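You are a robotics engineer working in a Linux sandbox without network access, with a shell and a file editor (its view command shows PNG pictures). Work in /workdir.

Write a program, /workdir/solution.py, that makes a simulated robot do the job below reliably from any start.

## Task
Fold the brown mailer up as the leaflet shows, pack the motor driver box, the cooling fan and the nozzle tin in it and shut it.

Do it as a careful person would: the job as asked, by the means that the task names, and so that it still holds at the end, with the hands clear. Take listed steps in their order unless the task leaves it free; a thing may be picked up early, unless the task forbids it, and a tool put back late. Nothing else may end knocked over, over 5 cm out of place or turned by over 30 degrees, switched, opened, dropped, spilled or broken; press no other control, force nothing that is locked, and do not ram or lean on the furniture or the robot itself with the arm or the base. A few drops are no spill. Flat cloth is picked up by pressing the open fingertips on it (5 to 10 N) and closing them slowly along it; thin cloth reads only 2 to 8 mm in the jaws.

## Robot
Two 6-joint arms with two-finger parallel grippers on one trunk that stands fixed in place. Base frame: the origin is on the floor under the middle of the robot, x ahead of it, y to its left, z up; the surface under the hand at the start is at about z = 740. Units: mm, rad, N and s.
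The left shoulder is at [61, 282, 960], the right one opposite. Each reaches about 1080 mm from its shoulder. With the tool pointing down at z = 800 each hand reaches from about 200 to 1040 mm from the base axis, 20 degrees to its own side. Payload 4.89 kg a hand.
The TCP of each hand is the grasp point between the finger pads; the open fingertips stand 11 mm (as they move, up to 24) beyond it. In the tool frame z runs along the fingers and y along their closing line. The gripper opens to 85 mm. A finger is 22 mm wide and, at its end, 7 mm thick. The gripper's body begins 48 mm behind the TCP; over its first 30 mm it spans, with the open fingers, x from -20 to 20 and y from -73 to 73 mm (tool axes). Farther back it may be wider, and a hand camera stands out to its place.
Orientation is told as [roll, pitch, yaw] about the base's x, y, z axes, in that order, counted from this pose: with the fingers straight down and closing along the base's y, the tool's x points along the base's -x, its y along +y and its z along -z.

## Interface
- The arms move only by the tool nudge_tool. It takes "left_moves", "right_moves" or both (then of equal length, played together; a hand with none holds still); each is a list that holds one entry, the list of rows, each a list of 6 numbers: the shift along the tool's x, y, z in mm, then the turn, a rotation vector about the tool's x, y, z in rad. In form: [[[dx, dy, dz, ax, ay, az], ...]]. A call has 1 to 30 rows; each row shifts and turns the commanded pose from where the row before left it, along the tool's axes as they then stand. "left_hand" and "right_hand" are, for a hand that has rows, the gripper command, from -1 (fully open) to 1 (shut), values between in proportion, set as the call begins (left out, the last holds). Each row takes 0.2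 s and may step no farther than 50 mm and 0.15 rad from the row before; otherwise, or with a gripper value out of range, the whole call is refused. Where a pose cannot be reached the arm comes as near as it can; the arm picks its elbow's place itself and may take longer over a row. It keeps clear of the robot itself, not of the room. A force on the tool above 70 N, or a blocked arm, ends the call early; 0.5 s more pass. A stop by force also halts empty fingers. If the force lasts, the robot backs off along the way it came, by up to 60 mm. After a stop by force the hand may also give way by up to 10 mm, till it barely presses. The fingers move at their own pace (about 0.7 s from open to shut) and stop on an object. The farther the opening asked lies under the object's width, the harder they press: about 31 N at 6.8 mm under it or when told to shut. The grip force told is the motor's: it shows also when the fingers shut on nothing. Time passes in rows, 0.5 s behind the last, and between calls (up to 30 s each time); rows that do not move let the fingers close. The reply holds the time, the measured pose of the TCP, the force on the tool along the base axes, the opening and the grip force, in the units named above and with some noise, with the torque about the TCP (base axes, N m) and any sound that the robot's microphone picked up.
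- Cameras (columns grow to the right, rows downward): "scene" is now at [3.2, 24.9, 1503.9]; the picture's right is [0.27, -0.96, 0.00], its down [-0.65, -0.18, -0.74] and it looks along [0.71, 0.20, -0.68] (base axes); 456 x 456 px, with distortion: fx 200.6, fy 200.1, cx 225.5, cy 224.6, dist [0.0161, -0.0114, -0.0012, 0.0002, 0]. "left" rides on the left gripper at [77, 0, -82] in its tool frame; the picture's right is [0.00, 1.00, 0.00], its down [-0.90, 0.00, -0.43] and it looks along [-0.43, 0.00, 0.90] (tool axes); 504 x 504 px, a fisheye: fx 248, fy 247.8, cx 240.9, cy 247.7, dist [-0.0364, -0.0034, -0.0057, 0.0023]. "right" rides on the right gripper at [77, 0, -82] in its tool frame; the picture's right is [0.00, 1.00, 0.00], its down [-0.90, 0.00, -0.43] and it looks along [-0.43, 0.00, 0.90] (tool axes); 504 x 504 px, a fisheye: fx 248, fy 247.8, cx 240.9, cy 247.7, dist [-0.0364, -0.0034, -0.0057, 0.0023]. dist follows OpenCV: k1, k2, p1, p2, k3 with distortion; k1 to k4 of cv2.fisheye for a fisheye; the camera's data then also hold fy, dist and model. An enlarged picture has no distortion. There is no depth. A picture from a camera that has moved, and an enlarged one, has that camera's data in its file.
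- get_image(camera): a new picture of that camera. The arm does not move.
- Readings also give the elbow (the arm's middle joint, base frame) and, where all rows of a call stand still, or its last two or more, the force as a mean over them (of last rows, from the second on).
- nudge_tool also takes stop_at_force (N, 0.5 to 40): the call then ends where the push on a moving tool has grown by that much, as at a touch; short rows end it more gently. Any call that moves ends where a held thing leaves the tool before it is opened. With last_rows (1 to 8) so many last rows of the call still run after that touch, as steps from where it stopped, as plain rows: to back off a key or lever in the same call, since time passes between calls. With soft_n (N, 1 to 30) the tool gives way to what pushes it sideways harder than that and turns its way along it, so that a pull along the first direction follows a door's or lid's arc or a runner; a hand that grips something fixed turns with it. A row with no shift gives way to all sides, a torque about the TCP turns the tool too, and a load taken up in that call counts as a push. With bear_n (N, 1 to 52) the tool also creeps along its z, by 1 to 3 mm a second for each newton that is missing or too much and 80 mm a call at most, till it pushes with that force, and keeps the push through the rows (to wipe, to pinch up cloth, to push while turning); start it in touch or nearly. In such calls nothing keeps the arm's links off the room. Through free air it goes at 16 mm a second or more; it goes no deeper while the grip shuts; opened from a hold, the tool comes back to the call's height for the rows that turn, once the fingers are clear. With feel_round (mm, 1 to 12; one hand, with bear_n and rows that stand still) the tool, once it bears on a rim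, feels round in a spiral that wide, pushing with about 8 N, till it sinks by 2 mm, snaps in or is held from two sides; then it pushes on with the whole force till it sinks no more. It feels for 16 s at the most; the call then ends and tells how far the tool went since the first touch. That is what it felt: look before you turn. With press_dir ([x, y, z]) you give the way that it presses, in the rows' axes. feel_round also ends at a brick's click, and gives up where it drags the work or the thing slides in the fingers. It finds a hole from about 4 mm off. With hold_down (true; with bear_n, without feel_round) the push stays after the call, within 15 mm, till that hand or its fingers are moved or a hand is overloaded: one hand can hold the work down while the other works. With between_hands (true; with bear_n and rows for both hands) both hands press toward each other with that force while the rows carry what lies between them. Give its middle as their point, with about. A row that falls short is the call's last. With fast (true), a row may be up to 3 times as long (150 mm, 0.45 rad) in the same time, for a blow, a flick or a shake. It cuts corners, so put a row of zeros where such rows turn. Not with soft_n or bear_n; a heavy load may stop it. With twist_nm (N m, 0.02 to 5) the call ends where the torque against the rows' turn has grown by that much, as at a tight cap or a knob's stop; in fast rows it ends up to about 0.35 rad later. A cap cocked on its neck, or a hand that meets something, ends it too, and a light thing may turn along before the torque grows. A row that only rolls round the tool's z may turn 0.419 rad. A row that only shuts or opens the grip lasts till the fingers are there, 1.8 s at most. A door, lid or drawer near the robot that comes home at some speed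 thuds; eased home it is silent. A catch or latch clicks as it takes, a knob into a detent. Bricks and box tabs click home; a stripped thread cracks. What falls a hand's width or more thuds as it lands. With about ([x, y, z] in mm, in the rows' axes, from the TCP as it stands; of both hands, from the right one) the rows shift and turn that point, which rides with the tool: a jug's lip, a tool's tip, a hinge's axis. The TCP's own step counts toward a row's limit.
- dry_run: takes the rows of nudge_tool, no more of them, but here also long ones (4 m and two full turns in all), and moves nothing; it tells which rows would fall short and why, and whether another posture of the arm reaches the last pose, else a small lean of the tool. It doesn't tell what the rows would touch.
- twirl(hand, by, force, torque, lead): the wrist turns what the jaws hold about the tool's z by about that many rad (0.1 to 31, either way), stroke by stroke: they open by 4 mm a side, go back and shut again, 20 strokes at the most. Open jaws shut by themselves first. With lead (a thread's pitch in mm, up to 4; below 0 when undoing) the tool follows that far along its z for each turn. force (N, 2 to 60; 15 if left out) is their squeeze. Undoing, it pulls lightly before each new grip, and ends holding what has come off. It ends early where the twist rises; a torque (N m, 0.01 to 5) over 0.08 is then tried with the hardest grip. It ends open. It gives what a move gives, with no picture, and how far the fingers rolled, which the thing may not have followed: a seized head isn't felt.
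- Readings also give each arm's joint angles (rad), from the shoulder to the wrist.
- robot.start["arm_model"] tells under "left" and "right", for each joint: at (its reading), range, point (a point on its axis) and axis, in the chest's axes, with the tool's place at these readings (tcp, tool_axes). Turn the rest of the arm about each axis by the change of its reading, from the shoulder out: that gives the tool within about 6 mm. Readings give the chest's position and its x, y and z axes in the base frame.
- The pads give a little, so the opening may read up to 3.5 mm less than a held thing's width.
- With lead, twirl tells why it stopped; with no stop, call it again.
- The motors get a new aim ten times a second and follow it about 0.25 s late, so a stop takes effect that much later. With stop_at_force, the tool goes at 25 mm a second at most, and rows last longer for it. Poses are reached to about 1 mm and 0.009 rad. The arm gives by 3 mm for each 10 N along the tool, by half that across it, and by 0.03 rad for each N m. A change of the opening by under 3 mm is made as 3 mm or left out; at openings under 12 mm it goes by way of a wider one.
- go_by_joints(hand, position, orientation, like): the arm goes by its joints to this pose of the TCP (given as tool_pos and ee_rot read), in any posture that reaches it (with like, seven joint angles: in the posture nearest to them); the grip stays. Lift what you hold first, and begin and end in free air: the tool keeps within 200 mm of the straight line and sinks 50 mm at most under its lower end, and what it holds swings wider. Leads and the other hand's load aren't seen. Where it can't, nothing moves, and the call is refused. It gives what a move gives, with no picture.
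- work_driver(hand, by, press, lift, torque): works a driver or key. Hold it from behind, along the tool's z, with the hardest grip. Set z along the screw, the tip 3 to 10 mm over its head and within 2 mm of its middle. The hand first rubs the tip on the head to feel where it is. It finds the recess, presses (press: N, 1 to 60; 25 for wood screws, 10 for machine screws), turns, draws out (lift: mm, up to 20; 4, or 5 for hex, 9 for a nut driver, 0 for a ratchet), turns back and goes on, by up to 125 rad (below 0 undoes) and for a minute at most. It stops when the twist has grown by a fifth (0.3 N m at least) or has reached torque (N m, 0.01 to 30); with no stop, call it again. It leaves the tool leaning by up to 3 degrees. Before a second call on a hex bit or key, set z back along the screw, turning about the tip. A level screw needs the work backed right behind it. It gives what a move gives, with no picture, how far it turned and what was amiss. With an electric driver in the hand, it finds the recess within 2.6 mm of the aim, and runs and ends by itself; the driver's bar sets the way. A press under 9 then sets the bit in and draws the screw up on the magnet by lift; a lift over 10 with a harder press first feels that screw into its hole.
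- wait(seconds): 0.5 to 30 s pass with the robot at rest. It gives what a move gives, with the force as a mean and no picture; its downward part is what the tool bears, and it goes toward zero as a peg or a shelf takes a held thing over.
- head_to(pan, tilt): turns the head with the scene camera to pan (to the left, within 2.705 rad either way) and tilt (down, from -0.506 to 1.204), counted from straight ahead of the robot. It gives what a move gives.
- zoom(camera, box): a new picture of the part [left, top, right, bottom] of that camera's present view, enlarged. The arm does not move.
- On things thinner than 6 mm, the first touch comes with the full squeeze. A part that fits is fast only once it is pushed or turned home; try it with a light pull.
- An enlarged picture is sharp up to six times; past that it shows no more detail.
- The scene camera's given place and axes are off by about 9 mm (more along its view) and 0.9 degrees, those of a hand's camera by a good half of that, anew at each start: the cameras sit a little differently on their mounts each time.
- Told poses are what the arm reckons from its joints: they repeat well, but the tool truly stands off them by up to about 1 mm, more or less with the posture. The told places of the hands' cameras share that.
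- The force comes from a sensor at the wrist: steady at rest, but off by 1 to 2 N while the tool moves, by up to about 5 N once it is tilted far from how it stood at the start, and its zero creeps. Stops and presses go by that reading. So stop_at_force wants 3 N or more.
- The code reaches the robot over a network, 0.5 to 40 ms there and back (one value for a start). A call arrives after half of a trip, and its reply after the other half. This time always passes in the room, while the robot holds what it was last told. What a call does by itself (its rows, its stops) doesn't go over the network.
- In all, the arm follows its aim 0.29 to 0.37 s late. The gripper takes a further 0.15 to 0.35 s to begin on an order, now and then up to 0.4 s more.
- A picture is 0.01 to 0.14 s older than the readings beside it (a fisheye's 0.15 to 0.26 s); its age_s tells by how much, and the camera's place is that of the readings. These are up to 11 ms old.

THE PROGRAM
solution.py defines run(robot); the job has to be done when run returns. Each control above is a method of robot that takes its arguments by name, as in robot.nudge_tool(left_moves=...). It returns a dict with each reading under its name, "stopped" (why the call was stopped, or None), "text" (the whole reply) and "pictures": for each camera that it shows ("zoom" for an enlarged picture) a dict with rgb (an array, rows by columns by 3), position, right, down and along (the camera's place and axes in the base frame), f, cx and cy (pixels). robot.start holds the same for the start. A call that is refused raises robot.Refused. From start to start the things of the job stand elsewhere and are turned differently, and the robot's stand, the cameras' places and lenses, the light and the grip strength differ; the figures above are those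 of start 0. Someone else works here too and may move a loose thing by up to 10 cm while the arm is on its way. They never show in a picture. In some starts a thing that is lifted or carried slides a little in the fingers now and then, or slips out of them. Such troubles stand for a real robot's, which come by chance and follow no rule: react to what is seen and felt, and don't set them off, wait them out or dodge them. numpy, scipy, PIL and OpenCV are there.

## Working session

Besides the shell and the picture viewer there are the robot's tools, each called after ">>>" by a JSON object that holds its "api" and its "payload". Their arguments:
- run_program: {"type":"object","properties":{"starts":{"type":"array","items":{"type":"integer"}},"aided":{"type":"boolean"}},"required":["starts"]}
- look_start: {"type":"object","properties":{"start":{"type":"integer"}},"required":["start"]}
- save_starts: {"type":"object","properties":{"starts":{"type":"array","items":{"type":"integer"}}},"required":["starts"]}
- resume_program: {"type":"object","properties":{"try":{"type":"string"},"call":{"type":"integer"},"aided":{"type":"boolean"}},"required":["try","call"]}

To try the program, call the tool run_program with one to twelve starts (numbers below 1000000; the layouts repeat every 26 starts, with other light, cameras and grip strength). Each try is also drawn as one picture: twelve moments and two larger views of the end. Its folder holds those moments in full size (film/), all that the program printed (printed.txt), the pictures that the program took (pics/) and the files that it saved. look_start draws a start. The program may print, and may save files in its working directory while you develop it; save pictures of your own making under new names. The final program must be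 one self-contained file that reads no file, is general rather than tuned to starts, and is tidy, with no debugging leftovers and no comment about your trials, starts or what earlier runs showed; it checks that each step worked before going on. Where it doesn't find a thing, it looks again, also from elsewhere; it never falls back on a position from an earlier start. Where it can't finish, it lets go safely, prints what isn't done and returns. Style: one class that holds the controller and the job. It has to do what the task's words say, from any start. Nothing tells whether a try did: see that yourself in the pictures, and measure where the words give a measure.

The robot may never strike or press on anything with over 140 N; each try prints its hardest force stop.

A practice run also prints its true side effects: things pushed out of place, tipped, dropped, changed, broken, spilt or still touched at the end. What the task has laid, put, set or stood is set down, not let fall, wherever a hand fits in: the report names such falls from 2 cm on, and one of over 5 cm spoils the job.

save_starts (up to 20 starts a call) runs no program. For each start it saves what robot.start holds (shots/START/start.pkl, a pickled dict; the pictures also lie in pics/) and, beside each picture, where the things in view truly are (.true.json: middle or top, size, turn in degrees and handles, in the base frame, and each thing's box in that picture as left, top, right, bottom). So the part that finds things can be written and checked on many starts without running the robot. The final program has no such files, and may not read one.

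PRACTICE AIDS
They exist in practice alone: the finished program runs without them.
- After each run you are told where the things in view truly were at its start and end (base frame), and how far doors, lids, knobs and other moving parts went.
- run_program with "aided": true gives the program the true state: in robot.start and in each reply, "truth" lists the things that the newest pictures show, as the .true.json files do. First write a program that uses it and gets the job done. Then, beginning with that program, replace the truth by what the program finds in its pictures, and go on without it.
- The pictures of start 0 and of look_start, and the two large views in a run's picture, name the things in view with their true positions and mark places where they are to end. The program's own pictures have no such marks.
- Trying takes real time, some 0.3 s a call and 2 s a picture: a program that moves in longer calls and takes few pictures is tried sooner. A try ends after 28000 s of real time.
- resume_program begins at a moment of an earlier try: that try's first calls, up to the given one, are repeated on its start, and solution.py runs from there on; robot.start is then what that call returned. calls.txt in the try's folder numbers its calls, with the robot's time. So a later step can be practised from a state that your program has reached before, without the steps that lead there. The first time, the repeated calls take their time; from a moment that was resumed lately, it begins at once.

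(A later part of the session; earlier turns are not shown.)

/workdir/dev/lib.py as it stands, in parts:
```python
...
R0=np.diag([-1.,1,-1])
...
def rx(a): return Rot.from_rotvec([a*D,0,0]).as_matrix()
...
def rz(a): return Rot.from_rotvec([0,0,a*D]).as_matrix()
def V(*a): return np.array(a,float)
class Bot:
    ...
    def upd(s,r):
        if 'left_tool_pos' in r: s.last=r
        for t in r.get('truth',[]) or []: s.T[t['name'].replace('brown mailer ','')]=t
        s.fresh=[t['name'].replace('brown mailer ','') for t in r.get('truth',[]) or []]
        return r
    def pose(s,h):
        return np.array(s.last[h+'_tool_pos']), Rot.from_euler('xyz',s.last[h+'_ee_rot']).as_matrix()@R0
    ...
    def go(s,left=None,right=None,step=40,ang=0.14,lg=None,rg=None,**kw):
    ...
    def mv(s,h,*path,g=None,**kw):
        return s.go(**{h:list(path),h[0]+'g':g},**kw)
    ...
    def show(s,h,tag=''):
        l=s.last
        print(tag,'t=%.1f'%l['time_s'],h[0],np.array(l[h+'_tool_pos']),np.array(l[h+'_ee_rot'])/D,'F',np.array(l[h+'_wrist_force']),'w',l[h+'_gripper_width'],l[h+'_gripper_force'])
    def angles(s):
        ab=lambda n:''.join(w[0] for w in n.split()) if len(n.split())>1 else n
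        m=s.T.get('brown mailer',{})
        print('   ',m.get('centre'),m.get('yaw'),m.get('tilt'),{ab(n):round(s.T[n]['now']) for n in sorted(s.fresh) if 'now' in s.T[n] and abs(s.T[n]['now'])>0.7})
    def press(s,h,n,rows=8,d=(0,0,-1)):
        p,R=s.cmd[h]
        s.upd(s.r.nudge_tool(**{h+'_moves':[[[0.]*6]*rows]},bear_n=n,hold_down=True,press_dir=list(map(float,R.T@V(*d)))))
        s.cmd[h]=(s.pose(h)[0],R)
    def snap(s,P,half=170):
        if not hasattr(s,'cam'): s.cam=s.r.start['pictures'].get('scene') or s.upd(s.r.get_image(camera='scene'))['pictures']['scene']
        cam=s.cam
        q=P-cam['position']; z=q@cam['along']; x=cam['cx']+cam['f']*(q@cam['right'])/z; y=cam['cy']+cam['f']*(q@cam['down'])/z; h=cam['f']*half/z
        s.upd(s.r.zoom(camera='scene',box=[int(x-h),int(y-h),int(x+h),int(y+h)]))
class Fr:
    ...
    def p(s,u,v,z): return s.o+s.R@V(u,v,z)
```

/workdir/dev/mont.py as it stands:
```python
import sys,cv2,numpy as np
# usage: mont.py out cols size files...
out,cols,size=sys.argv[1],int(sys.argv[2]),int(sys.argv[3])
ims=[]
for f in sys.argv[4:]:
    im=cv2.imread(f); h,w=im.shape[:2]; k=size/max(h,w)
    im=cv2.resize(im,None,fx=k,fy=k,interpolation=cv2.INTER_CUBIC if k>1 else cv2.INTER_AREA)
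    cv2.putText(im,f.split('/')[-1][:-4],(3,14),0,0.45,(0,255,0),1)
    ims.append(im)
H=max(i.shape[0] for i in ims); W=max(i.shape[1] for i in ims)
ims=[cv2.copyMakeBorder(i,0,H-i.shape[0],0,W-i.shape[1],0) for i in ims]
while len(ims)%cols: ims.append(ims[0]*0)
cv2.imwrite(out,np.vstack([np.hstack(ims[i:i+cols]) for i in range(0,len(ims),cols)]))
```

>>> {"api": "run_program", "payload": {"starts": [5], "aided": true}}

```text
start 5: the program ran to its end; ended at 26 s after 21 calls; force stops 0; side effects: mailer is still touched; picture: runs/008_start5/film.png
truly, at the start (base frame, mm): brown mailer middle [739.0, 32.0, 741.0], turned -87.0 degrees; motor driver box middle [756.0, 411.0, 748.0], turned 102.0 degrees; brown mailer inside top [743.0, 32.0, 743.0], turned -87.0 degrees; cooling fan middle [908.0, -200.0, 748.0], turned -96.0 degrees; nozzle tin middle [820.0, -271.0, 748.0], turned 49.0 degrees; brown mailer left inner wall middle [730.0, 230.0, 741.0], turned to 0.0 degrees (shut 90.0, open 0.0); brown mailer left wall top middle [732.0, 193.0, 741.0], turned to 0.0 degrees (shut 90.0, open 0.0); brown mailer left outer wall middle [733.0, 155.0, 741.0], turned to -0.0 degrees (shut 90.0, open 0.0); brown mailer right inner wall middle [748.0, -166.0, 741.0], turned to 0.0 degrees (shut 90.0, open 0.0); brown mailer left front ear middle [644.0, 138.0, 741.0], turned to -0.0 degrees (shut 90.0, open 0.0); brown mailer right wall top middle [746.0, -129.0, 741.0], turned to 0.0 degrees (shut 90.0, open 0.0); brown mailer right front ear middle [654.0, -82.0, 741.0], turned to -0.0 degrees (shut 90.0, open 0.0); brown mailer left back ear middle [824.0, 146.0, 741.0], turned to 0.0 degrees (shut 90.0, open 0.0); brown mailer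 right outer wall middle [744.0, -91.0, 741.0], turned to -0.0 degrees (shut 90.0, open 0.0); brown mailer front wall middle [648.0, 28.0, 741.0], turned to -0.0 degrees (shut 90.0, open 0.0); brown mailer left lid wing middle [914.0, 143.0, 741.0], turned to 0.0 degrees (shut 90.0, open 0.0)
truly, at the end (base frame, mm): brown mailer middle [739.0, 32.0, 741.0], turned -87.0 degrees; motor driver box middle [756.0, 411.0, 748.0], turned 102.0 degrees; brown mailer inside top [743.0, 32.0, 743.0], turned -87.0 degrees; cooling fan middle [908.0, -200.0, 748.0], turned -96.0 degrees; nozzle tin middle [820.0, -271.0, 748.0], turned 49.0 degrees; brown mailer right inner wall middle [748.0, -166.0, 742.0], turned to -0.0 degrees (shut 90.0, open 0.0); brown mailer left outer wall middle [734.0, 155.0, 741.0], turned to 0.0 degrees (shut 90.0, open 0.0); brown mailer right wall top middle [746.0, -129.0, 742.0], turned to -0.0 degrees (shut 90.0, open 0.0); brown mailer back wall middle [830.0, 36.0, 741.0], turned to 0.0 degrees (shut 90.0, open 0.0); brown mailer front wall middle [649.0, 28.0, 741.0], turned to 0.0 degrees (shut 90.0, open 0.0); brown mailer left back ear middle [824.0, 146.0, 741.0], turned to 0.0 degrees (shut 90.0, open 0.0); brown mailer left front ear middle [645.0, 138.0, 742.0], turned to 0.0 degrees (shut 90.0, open 0.0); brown mailer left wall top middle [732.0, 193.0, 742.0], turned to -0.0 degrees (shut 90.0, open 0.0); brown mailer right outer wall middle [745.0, -91.0, 741.0], turned to 0.0 degrees (shut 90.0, open 0.0); brown mailer left inner wall middle [731.0, 230.0, 742.0], turned to -0.0 degrees (shut 90.0, open 0.0); brown mailer right front ear middle [655.0, -82.0, 742.0], turned to -0.0 degrees (shut 90.0, open 0.0)
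truly, parts that move: brown mailer left inner wall turns from 90 (shut) to 0 (open) degrees: 0 at the start, 0 to 0 on the way, -0 at the end; brown mailer left wall top turns from 90 (shut) to 0 (open) degrees: 0 at the start, 0 to 0 on the way, -0 at the end; brown mailer left outer wall turns from 90 (shut) to 0 (open) degrees: -0 at the start, -0 to -0 on the way, 0 at the end; brown mailer right inner wall turns from 90 (shut) to 0 (open) degrees: 0 at the start, 0 to 0 on the way, -0 at the end; brown mailer left front ear turns from 90 (shut) to 0 (open) degrees: -0 at the start, -0 to -0 on the way, 0 at the end; brown mailer right wall top turns from 90 (shut) to 0 (open) degrees: 0 at the start, 0 to 0 on the way, -0 at the end; brown mailer right front ear turns from 90 (shut) to 0 (open) degrees: -0 at the start, -0 to -0 on the way, -0 at the end; brown mailer left back ear turns from 90 (shut) to 0 (open) degrees: 0 at the start, 0 to 0 on the way, 0 at the end
2 t=7.8 r [ 749.9 -212.8  767. ] [ 0.2 -0.1  2.8] F [-0.2  1.   0.9] w 0.0 23.5
1 t=8.7 r [ 749.5 -212.6  766.2] [ 0.2 -0.1  2.8] F [-0.4  0.3  1.4] w 0.0 23.2
0.5 t=9.6 r [ 749.9 -213.1  765.5] [ 0.2 -0.1  2.8] F [-0.3  0.2  0.8] w 0.0 23.4
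0 t=10.5 r [ 749.5 -213.1  764.8] [ 0.2 -0.1  2.8] F [-0.4  0.6  0.5] w 0.0 23.0
-0.5 t=11.4 r [ 749.5 -213.1  764.8] [ 0.2 -0.1  2.8] F [-0.3  0.9  0.7] w 0.0 23.0
-1 t=12.3 r [ 749.9 -212.8  763.8] [ 0.2 -0.1  2.8] F [0. 1. 1.] w 0.0 22.8
 t=13.2 r [ 749.5 -213.   765.1] [ 0.2 -0.1  2.8] F [-0.2  1.2  0.7] w 0.0 22.9
238 t=14.1 r [ 749.3 -205.8  765.7] [ 0.2 -0.1  2.8] F [ 0.  -0.1  0.4] w 0.0 23.0
237 t=15.1 r [ 749.2 -205.7  765.7] [ 0.2 -0.1  2.8] F [-0.5 -0.2  0.5] w 0.0 23.0
236 t=16.9 r [ 749.5 -204.3  765.8] [ 0.3 -0.1  2.8] F [-0.4 -0.4  3.3] w 0.0 22.9
235 t=17.8 r [ 749.4 -204.1  765.8] [ 0.2 -0.1  2.8] F [-0.4 -2.1  3.6] w 0.0 23.3
234 t=18.7 r [ 750.  -202.9  766.3] [ 0.1 -0.1  2.8] F [-0.1 -2.7  4.7] w 0.0 22.6
(234, 2) t=19.6 r [ 749.7 -202.1  766.6] [ 0.2 -0.1  2.8] F [-0.2 -1.4  2.9] w 0.0 22.9
    [739.0, 32.0, 741.0] -87.0 0 {}
(234, 5) t=20.6 r [ 749.2 -201.7  768.8] [ 0.2 -0.1  2.8] F [-0.2 -0.1 -0.3] w 0.0 23.0
    [739.0, 32.0, 741.0] -87.0 0 {}
(233.5, 10) t=21.7 r [ 749.6 -201.9  774. ] [ 0.2 -0.1  2.8] F [-0.2 -0.4 -0.4] w 0.0 22.7
    [739.0, 32.0, 741.0] -87.0 0 {}
(232, 20) t=23.2 r [ 749.1 -199.6  783.8] [ 0.2 -0.1  2.8] F [ 0.3  0.1 -0.4] w 0.0 23.2
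    [739.0, 32.0, 741.0] -87.0 0 {}
(229, 30) t=24.7 r [ 749.  -196.5  794. ] [ 0.2 -0.1  2.8] F [0.  0.4 0.1] w 0.0 22.7
    [739.0, 32.0, 741.0] -87.0 0 {}
(225, 40) t=26.2 r [ 749.1 -192.6  803.8] [ 0.2 -0.1  2.8] F [-0.1  0.6 -0.2] w 0.0 22.7
    [739.0, 32.0, 741.0] -87.0 0 {}
```

```bash
cd /workdir; cat > dev/e2.py <<'E'
def run(robot):
    b=Bot(robot); f=Fr(b,-87.4)
    RL=rx(-25)@rz(90)@R0
    RR=rz(2.6)@R0
    L=lambda u,v,z:(f.p(u,v,z)-RL[:,2]*24,RL)
    Rr=lambda u,v,z:(f.p(u,v,z)-RR[:,2]*24,RR)
    b.go(left=[L(-40,0,200),L(-40,0,20)],right=[Rr(245,0,200),Rr(245,0,12)],lg=1,rg=1)
    b.press('left',15)
    for z in (-1,-2,-3,-4):
        b.mv('right',Rr(245,0,z),step=4); b.show('right',z)
    b.mv('right',Rr(245,0,-2)); b.show('right')
    for u in (238,236,235,234,233):
        b.mv('right',Rr(u,0,-2)); b.show('right',u)
    for u,z in ((233,2),(233,5),(232.5,10),(231,20),(229,30),(225,40)):
        b.mv('right',Rr(u,0,z),step=3); b.show('right',(u,z)); b.angles()
    b.snap(f.p(120,0,20))
E
cat dev/lib.py dev/e2.py > solution.py
```

```text
(no output)
```

>>> {"api": "run_program", "payload": {"starts": [5], "aided": true}}

```text
start 5: the program ran to its end; ended at 24 s after 19 calls; force stops 0; side effects: mailer is still touched; mailer right inner is still touched; picture: runs/009_start5/film.png
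truly, at the start (base frame, mm): brown mailer middle [739.0, 32.0, 741.0], turned -87.0 degrees; motor driver box middle [756.0, 411.0, 748.0], turned 102.0 degrees; brown mailer inside top [743.0, 32.0, 743.0], turned -87.0 degrees; cooling fan middle [908.0, -200.0, 748.0], turned -96.0 degrees; nozzle tin middle [820.0, -271.0, 748.0], turned 49.0 degrees; brown mailer left inner wall middle [730.0, 230.0, 741.0], turned to 0.0 degrees (shut 90.0, open 0.0); brown mailer left wall top middle [732.0, 193.0, 741.0], turned to 0.0 degrees (shut 90.0, open 0.0); brown mailer left outer wall middle [733.0, 155.0, 741.0], turned to -0.0 degrees (shut 90.0, open 0.0); brown mailer right inner wall middle [748.0, -166.0, 741.0], turned to 0.0 degrees (shut 90.0, open 0.0); brown mailer left front ear middle [644.0, 138.0, 741.0], turned to -0.0 degrees (shut 90.0, open 0.0); brown mailer right wall top middle [746.0, -129.0, 741.0], turned to 0.0 degrees (shut 90.0, open 0.0); brown mailer right front ear middle [654.0, -82.0, 741.0], turned to -0.0 degrees (shut 90.0, open 0.0); brown mailer left back ear middle [824.0, 146.0, 741.0], turned to 0.0 degrees (shut 90.0, open 0.0); brown mailer right outer wall middle [744.0, -91.0, 741.0], turned to -0.0 degrees (shut 90.0, open 0.0); brown mailer front wall middle [648.0, 28.0, 741.0], turned to -0.0 degrees (shut 90.0, open 0.0); brown mailer left lid wing middle [914.0, 143.0, 741.0], turned to 0.0 degrees (shut 90.0, open 0.0)
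truly, at the end (base frame, mm): brown mailer middle [740.0, 33.0, 741.0], turned -88.0 degrees; motor driver box middle [756.0, 411.0, 748.0], turned 102.0 degrees; brown mailer inside top [744.0, 33.0, 743.0], turned -88.0 degrees; cooling fan middle [908.0, -200.0, 748.0], turned -96.0 degrees; nozzle tin middle [820.0, -271.0, 748.0], turned 49.0 degrees; brown mailer right inner wall middle [748.0, -160.0, 765.0], turned to 12.4 degrees (shut 90.0, open 0.0); brown mailer left outer wall middle [735.0, 156.0, 741.0], turned to 0.0 degrees (shut 90.0, open 0.0); brown mailer right wall top middle [747.0, -127.0, 748.0], turned to 12.7 degrees (shut 90.0, open 0.0); brown mailer back wall middle [831.0, 37.0, 741.0], turned to 0.0 degrees (shut 90.0, open 0.0); brown mailer front wall middle [649.0, 29.0, 742.0], turned to 0.1 degrees (shut 90.0, open 0.0); brown mailer left back ear middle [825.0, 147.0, 742.0], turned to 0.0 degrees (shut 90.0, open 0.0); brown mailer left front ear middle [646.0, 139.0, 742.0], turned to 0.0 degrees (shut 90.0, open 0.0); brown mailer left wall top middle [733.0, 194.0, 742.0], turned to -0.0 degrees (shut 90.0, open 0.0); brown mailer right outer wall middle [745.0, -90.0, 744.0], turned to 4.3 degrees (shut 90.0, open 0.0); brown mailer left inner wall middle [732.0, 231.0, 742.0], turned to -0.0 degrees (shut 90.0, open 0.0); brown mailer right front ear middle [655.0, -81.0, 742.0], turned to -0.0 degrees (shut 90.0, open 0.0)
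truly, parts that move: brown mailer left inner wall turns from 90 (shut) to 0 (open) degrees: 0 at the start, 0 to 0 on the way, -0 at the end; brown mailer left wall top turns from 90 (shut) to 0 (open) degrees: 0 at the start, 0 to 0 on the way, -0 at the end; brown mailer left outer wall turns from 90 (shut) to 0 (open) degrees: -0 at the start, -0 to -0 on the way, 0 at the end; brown mailer right inner wall turns from 90 (shut) to 0 (open) degrees: 0 at the start, 0 to 12.4 on the way, 12.4 at the end; brown mailer left front ear turns from 90 (shut) to 0 (open) degrees: -0 at the start, -0 to -0 on the way, 0 at the end; brown mailer right wall top turns from 90 (shut) to 0 (open) degrees: 0 at the start, 0 to 12.7 on the way, 12.7 at the end; brown mailer right front ear turns from 90 (shut) to 0 (open) degrees: -0 at the start, -0 to -0 on the way, -0 at the end; brown mailer left back ear turns from 90 (shut) to 0 (open) degrees: 0 at the start, 0 to 0 on the way, 0 at the end
-1 t=8.0 r [ 749.6 -212.9  763.8] [-0.2 -0.1  2.8] F [-0.3  0.7  1.2] w 0.0 23.6
-2 t=8.9 r [ 749.5 -212.9  763.7] [-0.2 -0.1  2.8] F [0.4 0.6 2. ] w 0.0 22.9
-3 t=9.8 r [ 749.6 -212.9  763.7] [-0.3  0.   2.8] F [-2.8  0.2  5.4] w 0.0 23.4
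-4 t=10.7 r [ 749.6 -212.9  763.7] [-0.2 -0.1  2.8] F [-0.5  0.5  7. ] w 0.0 23.0
 t=11.6 r [ 749.9 -212.8  763.7] [-0.2  0.   2.8] F [-1.5  0.4  3.1] w 0.0 23.0
238 t=12.6 r [ 750.1 -206.1  763.7] [-0.3  0.   2.8] F [ 0.1 -0.2  3. ] w 0.0 23.4
236 t=13.5 r [ 749.5 -204.9  763.8] [-0.4 -0.1  2.8] F [ 0.3 -2.5  2.6] w 0.0 23.0
235 t=14.4 r [ 749.5 -204.6  763.8] [-0.4 -0.1  2.7] F [ 1.9 -5.4  2.6] w 0.0 23.0
234 t=15.3 r [ 749.5 -204.5  763.8] [-0.3 -0.1  2.7] F [ 1.5 -5.4  2.3] w 0.0 22.6
233 t=16.2 r [ 749.5 -204.   763.7] [-0.4 -0.1  2.7] F [ 1.1 -8.   2.8] w 0.0 22.9
(233, 2) t=17.3 r [ 749.5 -203.2  766.1] [-0.3  0.   2.7] F [-0.8 -6.2  0.5] w 0.0 23.0
    [740.0, 33.0, 741.0] -88.0 0 {'riw': 1, 'rwt': 1}
(233, 5) t=18.2 r [ 749.4 -202.9  769.5] [-0.3 -0.1  2.7] F [ 1.1 -4.6 -0.2] w 0.0 23.2
    [740.0, 33.0, 741.0] -88.0 0 {'riw': 2, 'rwt': 2}
(232.5, 10) t=19.3 r [ 749.1 -202.5  774.1] [-0.2 -0.1  2.7] F [-0.4 -4.9  0.1] w 0.0 23.0
    [740.0, 33.0, 741.0] -88.0 0 {'riw': 3, 'row': 1, 'rwt': 3}
(231, 20) t=20.9 r [ 749.  -200.6  784.2] [-0.2 -0.1  2.7] F [ 1.7 -5.2  0.4] w 0.0 23.2
    [740.0, 33.0, 741.0] -88.0 0 {'riw': 7, 'row': 2, 'rwt': 7}
(229, 30) t=22.4 r [ 749.1 -197.8  794.7] [-0.2  0.   2.8] F [-0.9 -3.5 -0.2] w 0.0 22.8
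    [740.0, 33.0, 741.0] -88.0 0 {'riw': 9, 'row': 4, 'rwt': 9}
(225, 40) t=23.9 r [ 748.7 -193.9  803.8] [-0.2  0.   2.8] F [-0.5 -4.1 -0.1] w 0.0 23.3
    [740.0, 33.0, 741.0] -88.0 0 {'riw': 12, 'row': 4, 'rwt': 13}
```

```bash
cd /workdir; cat > dev/e4.py <<'E'
def run(robot):
    b=Bot(robot); f=Fr(b,-87.4)
    RL=rx(-35)@R0
    RR=rz(2.6)@rx(15)@R0
    RR=rz(2.6)@R0
    L=lambda u,v,z:(f.p(u,v,z)-RL[:,2]*23.7,RL)
    Rr=lambda u,v,z:(f.p(u,v,z)-RR[:,2]*23.7,RR)
    U=65
    b.go(left=[L(-60,30,200),L(-60,30,20)],right=[Rr(U,-145,200),Rr(U,-145,-2)],lg=1,rg=1)
    b.press('left',25)
    fw=lambda: (b.T['front wall']['now'] if 'front wall' in b.fresh else None)
    b.mv('right',Rr(U,-135,-2)); b.show('right')
    def arc(a,r=67): return Rr(U,-56.5-11-r*math.cos(a*D),r*math.sin(a*D)-2)
    b.mv('right',*[arc(a) for a in range(0,31,5)]); b.show('right',fw())
    b.mv('right',*[arc(a) for a in range(35,61,5)]); b.show('right',fw())
    b.snap(f.p(0,-40,20))
    b.mv('right',Rr(U,-140,55)); b.show('right',fw())
    b.upd(robot.wait(seconds=5)); print(fw())
    b.mv('right',Rr(U,-145,20))
    for A,z in ((75,45),(90,45),(105,45),(120,45),(135,40)):
        v=-56.5-11-1.5-(z-1.4)/math.tan(A*D)
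        if A<90: v=-56.5-11-1.5-(z-1.4)/math.tan(A*D)
        b.mv('right',Rr(U,-100,20),Rr(U,v,z),step=8); b.upd(robot.wait(seconds=0.5)); b.show('right',(A,fw())); print(b.last.get('right_mean force'))
        b.mv('right',Rr(U,-100,z),Rr(U,-140,z),step=10);a=fw()
        b.upd(robot.wait(seconds=5)); print('  back',a,fw(),b.last.get('right_mean force')); 
        b.mv('right',Rr(U,-140,20))
    b.upd(robot.wait(seconds=30)); print(fw())
    b.snap(f.p(0,-40,20))
E
cat dev/lib.py dev/e4.py > solution.py
```

```text
(no output)
```

>>> {"api": "run_program", "payload": {"starts": [5], "aided": true}}

```text
start 5: the program ran to its end; ended at 117 s after 36 calls; force stops 0; side effects: mailer is still touched; picture: runs/010_start5/film.png
truly, at the start (base frame, mm): brown mailer middle [739.0, 32.0, 741.0], turned -87.0 degrees; motor driver box middle [756.0, 411.0, 748.0], turned 102.0 degrees; brown mailer inside top [743.0, 32.0, 743.0], turned -87.0 degrees; cooling fan middle [908.0, -200.0, 748.0], turned -96.0 degrees; nozzle tin middle [820.0, -271.0, 748.0], turned 49.0 degrees; brown mailer left inner wall middle [730.0, 230.0, 741.0], turned to 0.0 degrees (shut 90.0, open 0.0); brown mailer left wall top middle [732.0, 193.0, 741.0], turned to 0.0 degrees (shut 90.0, open 0.0); brown mailer left outer wall middle [733.0, 155.0, 741.0], turned to -0.0 degrees (shut 90.0, open 0.0); brown mailer right inner wall middle [748.0, -166.0, 741.0], turned to 0.0 degrees (shut 90.0, open 0.0); brown mailer left front ear middle [644.0, 138.0, 741.0], turned to -0.0 degrees (shut 90.0, open 0.0); brown mailer right wall top middle [746.0, -129.0, 741.0], turned to 0.0 degrees (shut 90.0, open 0.0); brown mailer right front ear middle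 [654.0, -82.0, 741.0], turned to -0.0 degrees (shut 90.0, open 0.0); brown mailer left back ear middle [824.0, 146.0, 741.0], turned to 0.0 degrees (shut 90.0, open 0.0); brown mailer right outer wall middle [744.0, -91.0, 741.0], turned to -0.0 degrees (shut 90.0, open 0.0); brown mailer front wall middle [648.0, 28.0, 741.0], turned to -0.0 degrees (shut 90.0, open 0.0); brown mailer left lid wing middle [914.0, 143.0, 741.0], turned to 0.0 degrees (shut 90.0, open 0.0)
truly, at the end (base frame, mm): brown mailer middle [741.0, 32.0, 741.0], turned -87.0 degrees; motor driver box middle [756.0, 411.0, 748.0], turned 102.0 degrees; brown mailer inside top [745.0, 32.0, 743.0], turned -87.0 degrees; cooling fan middle [908.0, -200.0, 748.0], turned -96.0 degrees; nozzle tin middle [820.0, -271.0, 748.0], turned 49.0 degrees; brown mailer left outer wall middle [736.0, 155.0, 742.0], turned to 0.1 degrees (shut 90.0, open 0.0); brown mailer left back ear middle [826.0, 146.0, 742.0], turned to 0.1 degrees (shut 90.0, open 0.0); brown mailer right front ear middle [657.0, -82.0, 742.0], turned to -0.0 degrees (shut 90.0, open 0.0); brown mailer front wall middle [651.0, 28.0, 742.0], turned to 0.6 degrees (shut 90.0, open 0.0); brown mailer left wall top middle [734.0, 193.0, 742.0], turned to -0.0 degrees (shut 90.0, open 0.0); brown mailer back wall middle [832.0, 36.0, 741.0], turned to 0.0 degrees (shut 90.0, open 0.0); brown mailer left front ear middle [647.0, 138.0, 742.0], turned to 0.0 degrees (shut 90.0, open 0.0); brown mailer left inner wall middle [732.0, 230.0, 742.0], turned to -0.0 degrees (shut 90.0, open 0.0); brown mailer left lid wing middle [917.0, 143.0, 741.0], turned to 0.0 degrees (shut 90.0, open 0.0); brown mailer right outer wall middle [747.0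, -91.0, 742.0], turned to -0.0 degrees (shut 90.0, open 0.0); brown mailer lid middle [921.0, 40.0, 742.0], turned to -0.0 degrees (shut 90.0, open 0.0)
truly, parts that move: brown mailer left inner wall turns from 90 (shut) to 0 (open) degrees: 0 at the start, 0 to 0 on the way, -0 at the end; brown mailer left wall top turns from 90 (shut) to 0 (open) degrees: 0 at the start, 0 to 0 on the way, -0 at the end; brown mailer left outer wall turns from 90 (shut) to 0 (open) degrees: -0 at the start, -0 to 0.1 on the way, 0.1 at the end; brown mailer right inner wall turns from 90 (shut) to 0 (open) degrees: 0 at the start, 0 to 0 on the way, 0 at the end; brown mailer left front ear turns from 90 (shut) to 0 (open) degrees: -0 at the start, -0 to -0 on the way, 0 at the end; brown mailer right wall top turns from 90 (shut) to 0 (open) degrees: 0 at the start, 0 to 0 on the way, -0 at the end; brown mailer right front ear turns from 90 (shut) to 0 (open) degrees: -0 at the start, -0 to -0 on the way, -0 at the end; brown mailer left back ear turns from 90 (shut) to 0 (open) degrees: 0 at the start, 0 to 0.1 on the way, 0.1 at the end
 t=6.7 r [606.1 -39.5 762. ] [0.  0.  2.6] F [-2.3  0.5  1.1] w 0.0 23.2
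0.7 t=8.8 r [615.9 -38.8 795.7] [ 0.  -0.1  2.6] F [-0.1  0.6 -0.1] w 0.0 23.1
0.7 t=10.9 r [640.8 -38.  819.9] [ 0.  -0.1  2.6] F [-0.4  1.2  0.2] w 0.0 22.8
0.7 t=11.8 r [601.9 -40.  818.8] [ 0.  -0.2  2.6] F [-0.4  1.   0.3] w 0.0 22.9
0.7
(75, 0.7) t=23.1 r [661.1 -36.8 808. ] [ 0.  -0.1  2.6] F [-0.8  0.4 -0.8] w 0.0 22.8
[-0.58, 0.35, -0.6]
  back 0.7 0.7 [-0.16, 1.2, -0.36]
(90, 0.7) t=35.6 r [673.1 -36.2 807.9] [ 0.  -0.1  2.6] F [-0.7  1.1  0.1] w 0.0 22.6
[-0.74, 1.1, 0.02]
  back 0.6 0.6 [0.38, 0.29, 0.27]
(105, 0.6) t=48.9 r [685.  -35.5 808. ] [ 0.  -0.1  2.6] F [-0.7  1.4 -0.1] w 0.0 22.8
[-0.35, 0.99, 0.02]
  back 0.6 0.6 [-0.22, 1.09, -0.4]
(120, 0.6) t=62.6 r [698.6 -34.9 807.8] [ 0.  -0.1  2.6] F [-0.1  0.7  0.1] w 0.0 22.7
[-0.2, 0.56, 0.09]
  back 0.6 0.6 [-0.1, 0.58, 0.14]
(135, 0.6) t=76.9 r [712.5 -34.2 803.4] [ 0.  -0.1  2.6] F [-1.1 -0.1 -0.2] w 0.0 23.2
[-1.11, 0.27, -0.04]
  back 0.6 0.6 [0.3, 0.82, 0.51]
0.6
```

```bash
cd /workdir; python3 - <<'E'
s=open('dev/e4.py').read()
s=s.replace("""    b.mv('right',Rr(U,-135,-2)); b.show('right')
""","""    pd=list(map(float,RR.T@f.R@V(0,1,0)))
    b.mv('right',Rr(U,-136,-2),Rr(U,-136,-2),Rr(U,-136,-2),Rr(U,-136,-2),Rr(U,-136,-2),bear_n=4,press_dir=pd); b.show('right'); print(b.last['text'][:200])
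    b.mv('right',Rr(U,-136,-2)); b.show('right')
""")
s=s.replace("r=67","r=68.5").replace("for a in range(0,31,5)])","for a in range(0,31,5)],bear_n=4,press_dir=pd)")
open('dev/e4.py','w').write(s)
E
cat dev/lib.py dev/e4.py > solution.py
```

```text
(no output)
```

>>> {"api": "run_program", "payload": {"starts": [5], "aided": true}}

```text
start 5: the program ran to its end; ended at 118 s after 37 calls; force stops 0; side effects: mailer is still touched; picture: runs/011_start5/film.png
truly, at the start (base frame, mm): brown mailer middle [739.0, 32.0, 741.0], turned -87.0 degrees; motor driver box middle [756.0, 411.0, 748.0], turned 102.0 degrees; brown mailer inside top [743.0, 32.0, 743.0], turned -87.0 degrees; cooling fan middle [908.0, -200.0, 748.0], turned -96.0 degrees; nozzle tin middle [820.0, -271.0, 748.0], turned 49.0 degrees; brown mailer left inner wall middle [730.0, 230.0, 741.0], turned to 0.0 degrees (shut 90.0, open 0.0); brown mailer left wall top middle [732.0, 193.0, 741.0], turned to 0.0 degrees (shut 90.0, open 0.0); brown mailer left outer wall middle [733.0, 155.0, 741.0], turned to -0.0 degrees (shut 90.0, open 0.0); brown mailer right inner wall middle [748.0, -166.0, 741.0], turned to 0.0 degrees (shut 90.0, open 0.0); brown mailer left front ear middle [644.0, 138.0, 741.0], turned to -0.0 degrees (shut 90.0, open 0.0); brown mailer right wall top middle [746.0, -129.0, 741.0], turned to 0.0 degrees (shut 90.0, open 0.0); brown mailer right front ear middle [654.0, -82.0, 741.0], turned to -0.0 degrees (shut 90.0, open 0.0); brown mailer left back ear middle [824.0, 146.0, 741.0], turned to 0.0 degrees (shut 90.0, open 0.0); brown mailer right outer wall middle [744.0, -91.0, 741.0], turned to -0.0 degrees (shut 90.0, open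 0.0); brown mailer front wall middle [648.0, 28.0, 741.0], turned to -0.0 degrees (shut 90.0, open 0.0); brown mailer left lid wing middle [914.0, 143.0, 741.0], turned to 0.0 degrees (shut 90.0, open 0.0)
truly, at the end (base frame, mm): brown mailer middle [741.0, 32.0, 741.0], turned -87.0 degrees; motor driver box middle [756.0, 411.0, 748.0], turned 102.0 degrees; brown mailer inside top [745.0, 32.0, 743.0], turned -87.0 degrees; cooling fan middle [908.0, -200.0, 748.0], turned -96.0 degrees; nozzle tin middle [820.0, -271.0, 748.0], turned 49.0 degrees; brown mailer left outer wall middle [735.0, 155.0, 742.0], turned to 0.1 degrees (shut 90.0, open 0.0); brown mailer left back ear middle [825.0, 146.0, 742.0], turned to 0.1 degrees (shut 90.0, open 0.0); brown mailer right front ear middle [657.0, -83.0, 742.0], turned to -0.0 degrees (shut 90.0, open 0.0); brown mailer front wall middle [651.0, 27.0, 742.0], turned to 0.5 degrees (shut 90.0, open 0.0); brown mailer left wall top middle [733.0, 192.0, 742.0], turned to -0.0 degrees (shut 90.0, open 0.0); brown mailer back wall middle [832.0, 36.0, 741.0], turned to 0.0 degrees (shut 90.0, open 0.0); brown mailer left front ear middle [646.0, 137.0, 742.0], turned to 0.0 degrees (shut 90.0, open 0.0); brown mailer left inner wall middle [731.0, 230.0, 742.0], turned to -0.0 degrees (shut 90.0, open 0.0); brown mailer left lid wing middle [916.0, 143.0, 741.0], turned to 0.0 degrees (shut 90.0, open 0.0); brown mailer right outer wall middle [748.0, -91.0, 742.0], turned to -0.0 degrees (shut 90.0, open 0.0); brown mailer lid middle [922.0, 41.0, 742.0], turned to -0.0 degrees (shut 90.0, open 0.0)
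truly, parts that move: brown mailer left inner wall turns from 90 (shut) to 0 (open) degrees: 0 at the start, 0 to 0 on the way, -0 at the end; brown mailer left wall top turns from 90 (shut) to 0 (open) degrees: 0 at the start, 0 to 0 on the way, -0 at the end; brown mailer left outer wall turns from 90 (shut) to 0 (open) degrees: -0 at the start, -0 to 0.1 on the way, 0.1 at the end; brown mailer right inner wall turns from 90 (shut) to 0 (open) degrees: 0 at the start, 0 to 0 on the way, 0 at the end; brown mailer left front ear turns from 90 (shut) to 0 (open) degrees: -0 at the start, -0 to -0 on the way, 0 at the end; brown mailer right wall top turns from 90 (shut) to 0 (open) degrees: 0 at the start, 0 to 0 on the way, -0 at the end; brown mailer right front ear turns from 90 (shut) to 0 (open) degrees: -0 at the start, -0 to -0 on the way, -0 at the end; brown mailer left back ear turns from 90 (shut) to 0 (open) degrees: 0 at the start, 0 to 0.1 on the way, 0.1 at the end
 t=7.4 r [607.5 -39.7 761.6] [0.  0.3 2.7] F [-3.4 -0.3  0. ] w 0.0 19.1
time_s: 7.4
left_tool_pos: [766.6, 107.3, 763.3]
left_ee_rot: [-0.621, -0.005, -0.003]
left_wrist_force: [-8.7, -2.9, 24.3]
left_mean force: [-9.16, -2.87, 24.47]
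left_still pressing with: 25
left_ft_
 t=8.3 r [607.6 -39.8 761.6] [0.  0.2 2.7] F [-3.1 -0.4  0.2] w 0.0 19.4
0.6 t=10.4 r [616.7 -38.6 796. ] [0.1 0.1 2.7] F [-0.8  0.5  0.1] w 0.0 23.2
0.6 t=12.3 r [641.6 -37.8 820.9] [0.1 0.1 2.7] F [-0.3  1.  -0.5] w 0.0 23.3
0.6 t=13.3 r [603.9 -39.4 818.3] [ 0.1 -0.1  2.7] F [-0.2  0.5  0.8] w 0.0 22.5
0.6
(75, 0.6) t=24.5 r [663.  -36.6 808.1] [0.1 0.1 2.7] F [-0.2  1.  -0.4] w 0.0 22.9
[-0.28, 1.03, -0.55]
  back 0.6 0.6 [0.34, 1.05, 0.48]
(90, 0.6) t=37.0 r [674.7 -36.6 808. ] [0.1 0.1 2.7] F [-0.4  0.5 -0.1] w 0.0 22.7
[-0.72, 0.52, 0.15]
  back 0.6 0.6 [0.44, 0.31, 0.65]
(105, 0.6) t=50.3 r [686.7 -35.7 808.3] [0.1 0.1 2.7] F [-1.1  1.1 -0.2] w 0.0 23.0
[-1.06, 0.97, -0.21]
  back 0.6 0.6 [0.2, 0.45, -0.01]
(120, 0.6) t=64.0 r [700.4 -35.6 808.2] [0.1 0.1 2.7] F [-1.   0.5 -0.1] w 0.0 23.0
[-1.24, 0.54, -0.14]
  back 0.6 0.6 [0.2, 0.29, 0.24]
(135, 0.6) t=78.3 r [714.6 -34.3 803.2] [0.1 0.1 2.7] F [-0.9  0.5 -0.6] w 0.0 23.3
[-0.9, 0.49, -0.46]
  back 0.6 0.6 [0.61, 0.96, -0.22]
0.5
```

```bash
cd /workdir; R=runs/011_start5; ls $R/film $R/pics; python3 dev/mont.py /tmp/a.png 3 500 $R/pics/*zoom.png $R/film/01*.png; cat $R/calls.txt | head -12
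```

```text
runs/011_start5/film:
00_0s.png
01_6s.png
02_19s.png
03_25s.png
04_32s.png
05_45s.png
06_50s.png
07_64s.png
08_72s.png
09_78s.png
10_118s.png
11_118s.png

runs/011_start5/pics:
000_left.json
000_left.png
000_right.json
000_right.png
000_scene.json
000_scene.png
009_zoom.json
009_zoom.png
051_zoom.json
051_zoom.png
1 3.4 s nudge_tool
2 5.7 s nudge_tool
3 7.4 s nudge_tool
4 8.3 s nudge_tool
5 10.4 s nudge_tool
6 12.3 s nudge_tool
7 12.3 s zoom
8 13.3 s nudge_tool
9 18.8 s wait
10 19.9 s nudge_tool
11 23.5 s nudge_tool
12 24.5 s wait
```

View /tmp/a.png

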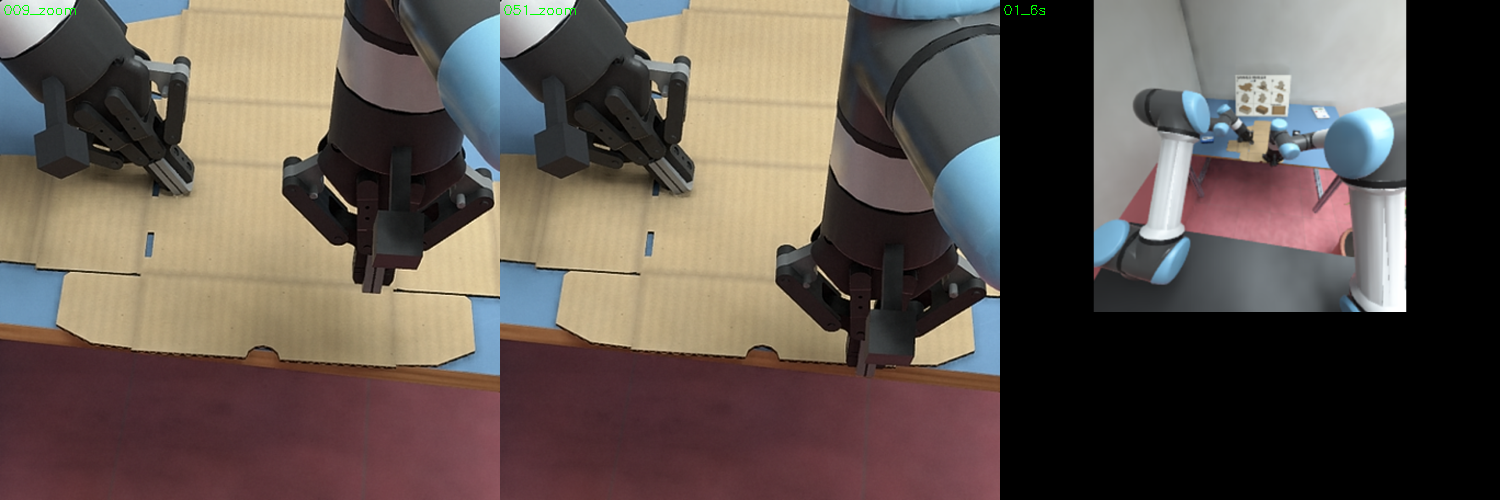

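```bash
cd /workdir; python3 - <<'E'
s=open('dev/e4.py').read()
s=s.replace("RR=rz(2.6)@R0\n","RR=rz(92.6)@R0\n").replace("-136","-132").replace("-56.5-11","-56.5-6.5").replace("bear_n=4","bear_n=5")
s=s.replace("print(b.last['text'][:200])","").replace("U=65","U=60").replace("L(-60,30","L(-40,30")
s=s.replace("""    b.mv('right',*[arc(a) for a in range(0,31,5)],bear_n=5,press_dir=pd); b.show('right',fw())
""","""    b.mv('right',*[arc(a) for a in range(0,7,1)],bear_n=5,press_dir=pd); b.show('right',fw())
    b.mv('right',*[arc(a) for a in range(8,31,2)],bear_n=5,press_dir=pd); b.show('right',fw())
    if fw()<10: return
""")
open('dev/e4.py','w').write(s)
E
cat dev/lib.py dev/e4.py > solution.py
```

```text
(no output)
```

>>> {"api": "run_program", "payload": {"starts": [5], "aided": true}}

```text
start 5: the program ran to its end; ended at 15 s after 6 calls; force stops 0; side effects: mailer is still touched; picture: runs/012_start5/film.png
truly, at the start (base frame, mm): brown mailer middle [739.0, 32.0, 741.0], turned -87.0 degrees; motor driver box middle [756.0, 411.0, 748.0], turned 102.0 degrees; brown mailer inside top [743.0, 32.0, 743.0], turned -87.0 degrees; cooling fan middle [908.0, -200.0, 748.0], turned -96.0 degrees; nozzle tin middle [820.0, -271.0, 748.0], turned 49.0 degrees; brown mailer left inner wall middle [730.0, 230.0, 741.0], turned to 0.0 degrees (shut 90.0, open 0.0); brown mailer left wall top middle [732.0, 193.0, 741.0], turned to 0.0 degrees (shut 90.0, open 0.0); brown mailer left outer wall middle [733.0, 155.0, 741.0], turned to -0.0 degrees (shut 90.0, open 0.0); brown mailer right inner wall middle [748.0, -166.0, 741.0], turned to 0.0 degrees (shut 90.0, open 0.0); brown mailer left front ear middle [644.0, 138.0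, 741.0], turned to -0.0 degrees (shut 90.0, open 0.0); brown mailer right wall top middle [746.0, -129.0, 741.0], turned to 0.0 degrees (shut 90.0, open 0.0); brown mailer right front ear middle [654.0, -82.0, 741.0], turned to -0.0 degrees (shut 90.0, open 0.0); brown mailer left back ear middle [824.0, 146.0, 741.0], turned to 0.0 degrees (shut 90.0, open 0.0); brown mailer right outer wall middle [744.0, -91.0, 741.0], turned to -0.0 degrees (shut 90.0, open 0.0); brown mailer front wall middle [648.0, 28.0, 741.0], turned to -0.0 degrees (shut 90.0, open 0.0); brown mailer left lid wing middle [914.0, 143.0, 741.0], turned to 0.0 degrees (shut 90.0, open 0.0)
truly, at the end (base frame, mm): brown mailer middle [741.0, 32.0, 741.0], turned -87.0 degrees; motor driver box middle [756.0, 411.0, 748.0], turned 102.0 degrees; brown mailer inside top [745.0, 32.0, 743.0], turned -87.0 degrees; cooling fan middle [908.0, -200.0, 748.0], turned -96.0 degrees; nozzle tin middle [820.0, -271.0, 748.0], turned 49.0 degrees; brown mailer left outer wall middle [734.0, 155.0, 741.0], turned to 0.0 degrees (shut 90.0, open 0.0); brown mailer right front ear middle [657.0, -83.0, 742.0], turned to -0.0 degrees (shut 90.0, open 0.0); brown mailer front wall middle [650.0, 27.0, 742.0], turned to -0.0 degrees (shut 90.0, open 0.0); brown mailer back wall middle [832.0, 36.0, 741.0], turned to 0.0 degrees (shut 90.0, open 0.0); brown mailer left back ear middle [824.0, 146.0, 742.0], turned to 0.0 degrees (shut 90.0, open 0.0); brown mailer left wall top middle [732.0, 192.0, 742.0], turned to -0.0 degrees (shut 90.0, open 0.0); brown mailer left front ear middle [645.0, 137.0, 741.0], turned to 0.0 degrees (shut 90.0, open 0.0); brown mailer right outer wall middle [747.0, -91.0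, 742.0], turned to 0.0 degrees (shut 90.0, open 0.0); brown mailer left inner wall middle [730.0, 230.0, 742.0], turned to -0.0 degrees (shut 90.0, open 0.0); brown mailer left lid wing middle [915.0, 144.0, 742.0], turned to 0.0 degrees (shut 90.0, open 0.0); brown mailer lid middle [921.0, 41.0, 742.0], turned to -0.0 degrees (shut 90.0, open 0.0)
truly, parts that move: brown mailer left inner wall turns from 90 (shut) to 0 (open) degrees: 0 at the start, 0 to 0 on the way, -0 at the end; brown mailer left wall top turns from 90 (shut) to 0 (open) degrees: 0 at the start, 0 to 0 on the way, -0 at the end; brown mailer left outer wall turns from 90 (shut) to 0 (open) degrees: -0 at the start, -0 to -0 on the way, 0 at the end; brown mailer right inner wall turns from 90 (shut) to 0 (open) degrees: 0 at the start, 0 to 0 on the way, 0 at the end; brown mailer left front ear turns from 90 (shut) to 0 (open) degrees: -0 at the start, -0 to -0 on the way, 0 at the end; brown mailer right wall top turns from 90 (shut) to 0 (open) degrees: 0 at the start, 0 to 0 on the way, 0 at the end; brown mailer right front ear turns from 90 (shut) to 0 (open) degrees: -0 at the start, -0 to -0 on the way, -0 at the end; brown mailer left back ear turns from 90 (shut) to 0 (open) degrees: 0 at the start, 0 to 0 on the way, 0 at the end
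 t=8.4 r [611.8 -34.  762.3] [ 0.3  0.3 92.5] F [-4.8 -1.   1. ] w 0.0 23.3
 t=9.3 r [611.9 -34.  762.3] [ 0.3  0.3 92.5] F [-4.7 -1.1  0.5] w 0.0 23.2
5.0 t=11.4 r [612.6 -34.3 768.3] [ 0.3  0.3 92.6] F [-3.5  0.2 -1.2] w 0.0 22.6
-0.0 t=14.5 r [631.6 -32.8 797.1] [ 0.   0.2 92.5] F [-0.6  0.3 -0.2] w 0.0 22.7
```

```bash
cd /workdir; sed -i 's/bear_n=5/bear_n=10/g; s/press(.left.,25)/press("left",30)/' dev/e4.py; python3 - <<'E'
s=open('dev/e4.py').read()
s=s.replace("""    b.mv('right',*[arc(a) for a in range(8,31,2)],bear_n=10,press_dir=pd); b.show('right',fw())
    if fw()<10: return
    b.mv('right',*[arc(a) for a in range(35,61,5)]); b.show('right',fw())
""","""    for a0 in (8,16,24,32,40,48):
        b.mv('right',*[arc(a) for a in range(a0,a0+7,2)],bear_n=10 if a0<30 else 5,press_dir=list(map(float,RR.T@f.R@V(0,math.cos(a0*D),-math.sin(a0*D))))); b.show('right',fw())
        if fw()<5: return
    b.cmd['right']=(b.pose('right')[0],RR)
""")
s=s.replace("U=60","U=40").replace("L(-40,30","L(-20,30")
open('dev/e4.py','w').write(s)
E
cat dev/lib.py dev/e4.py > solution.py
```

```text
(no output)
```

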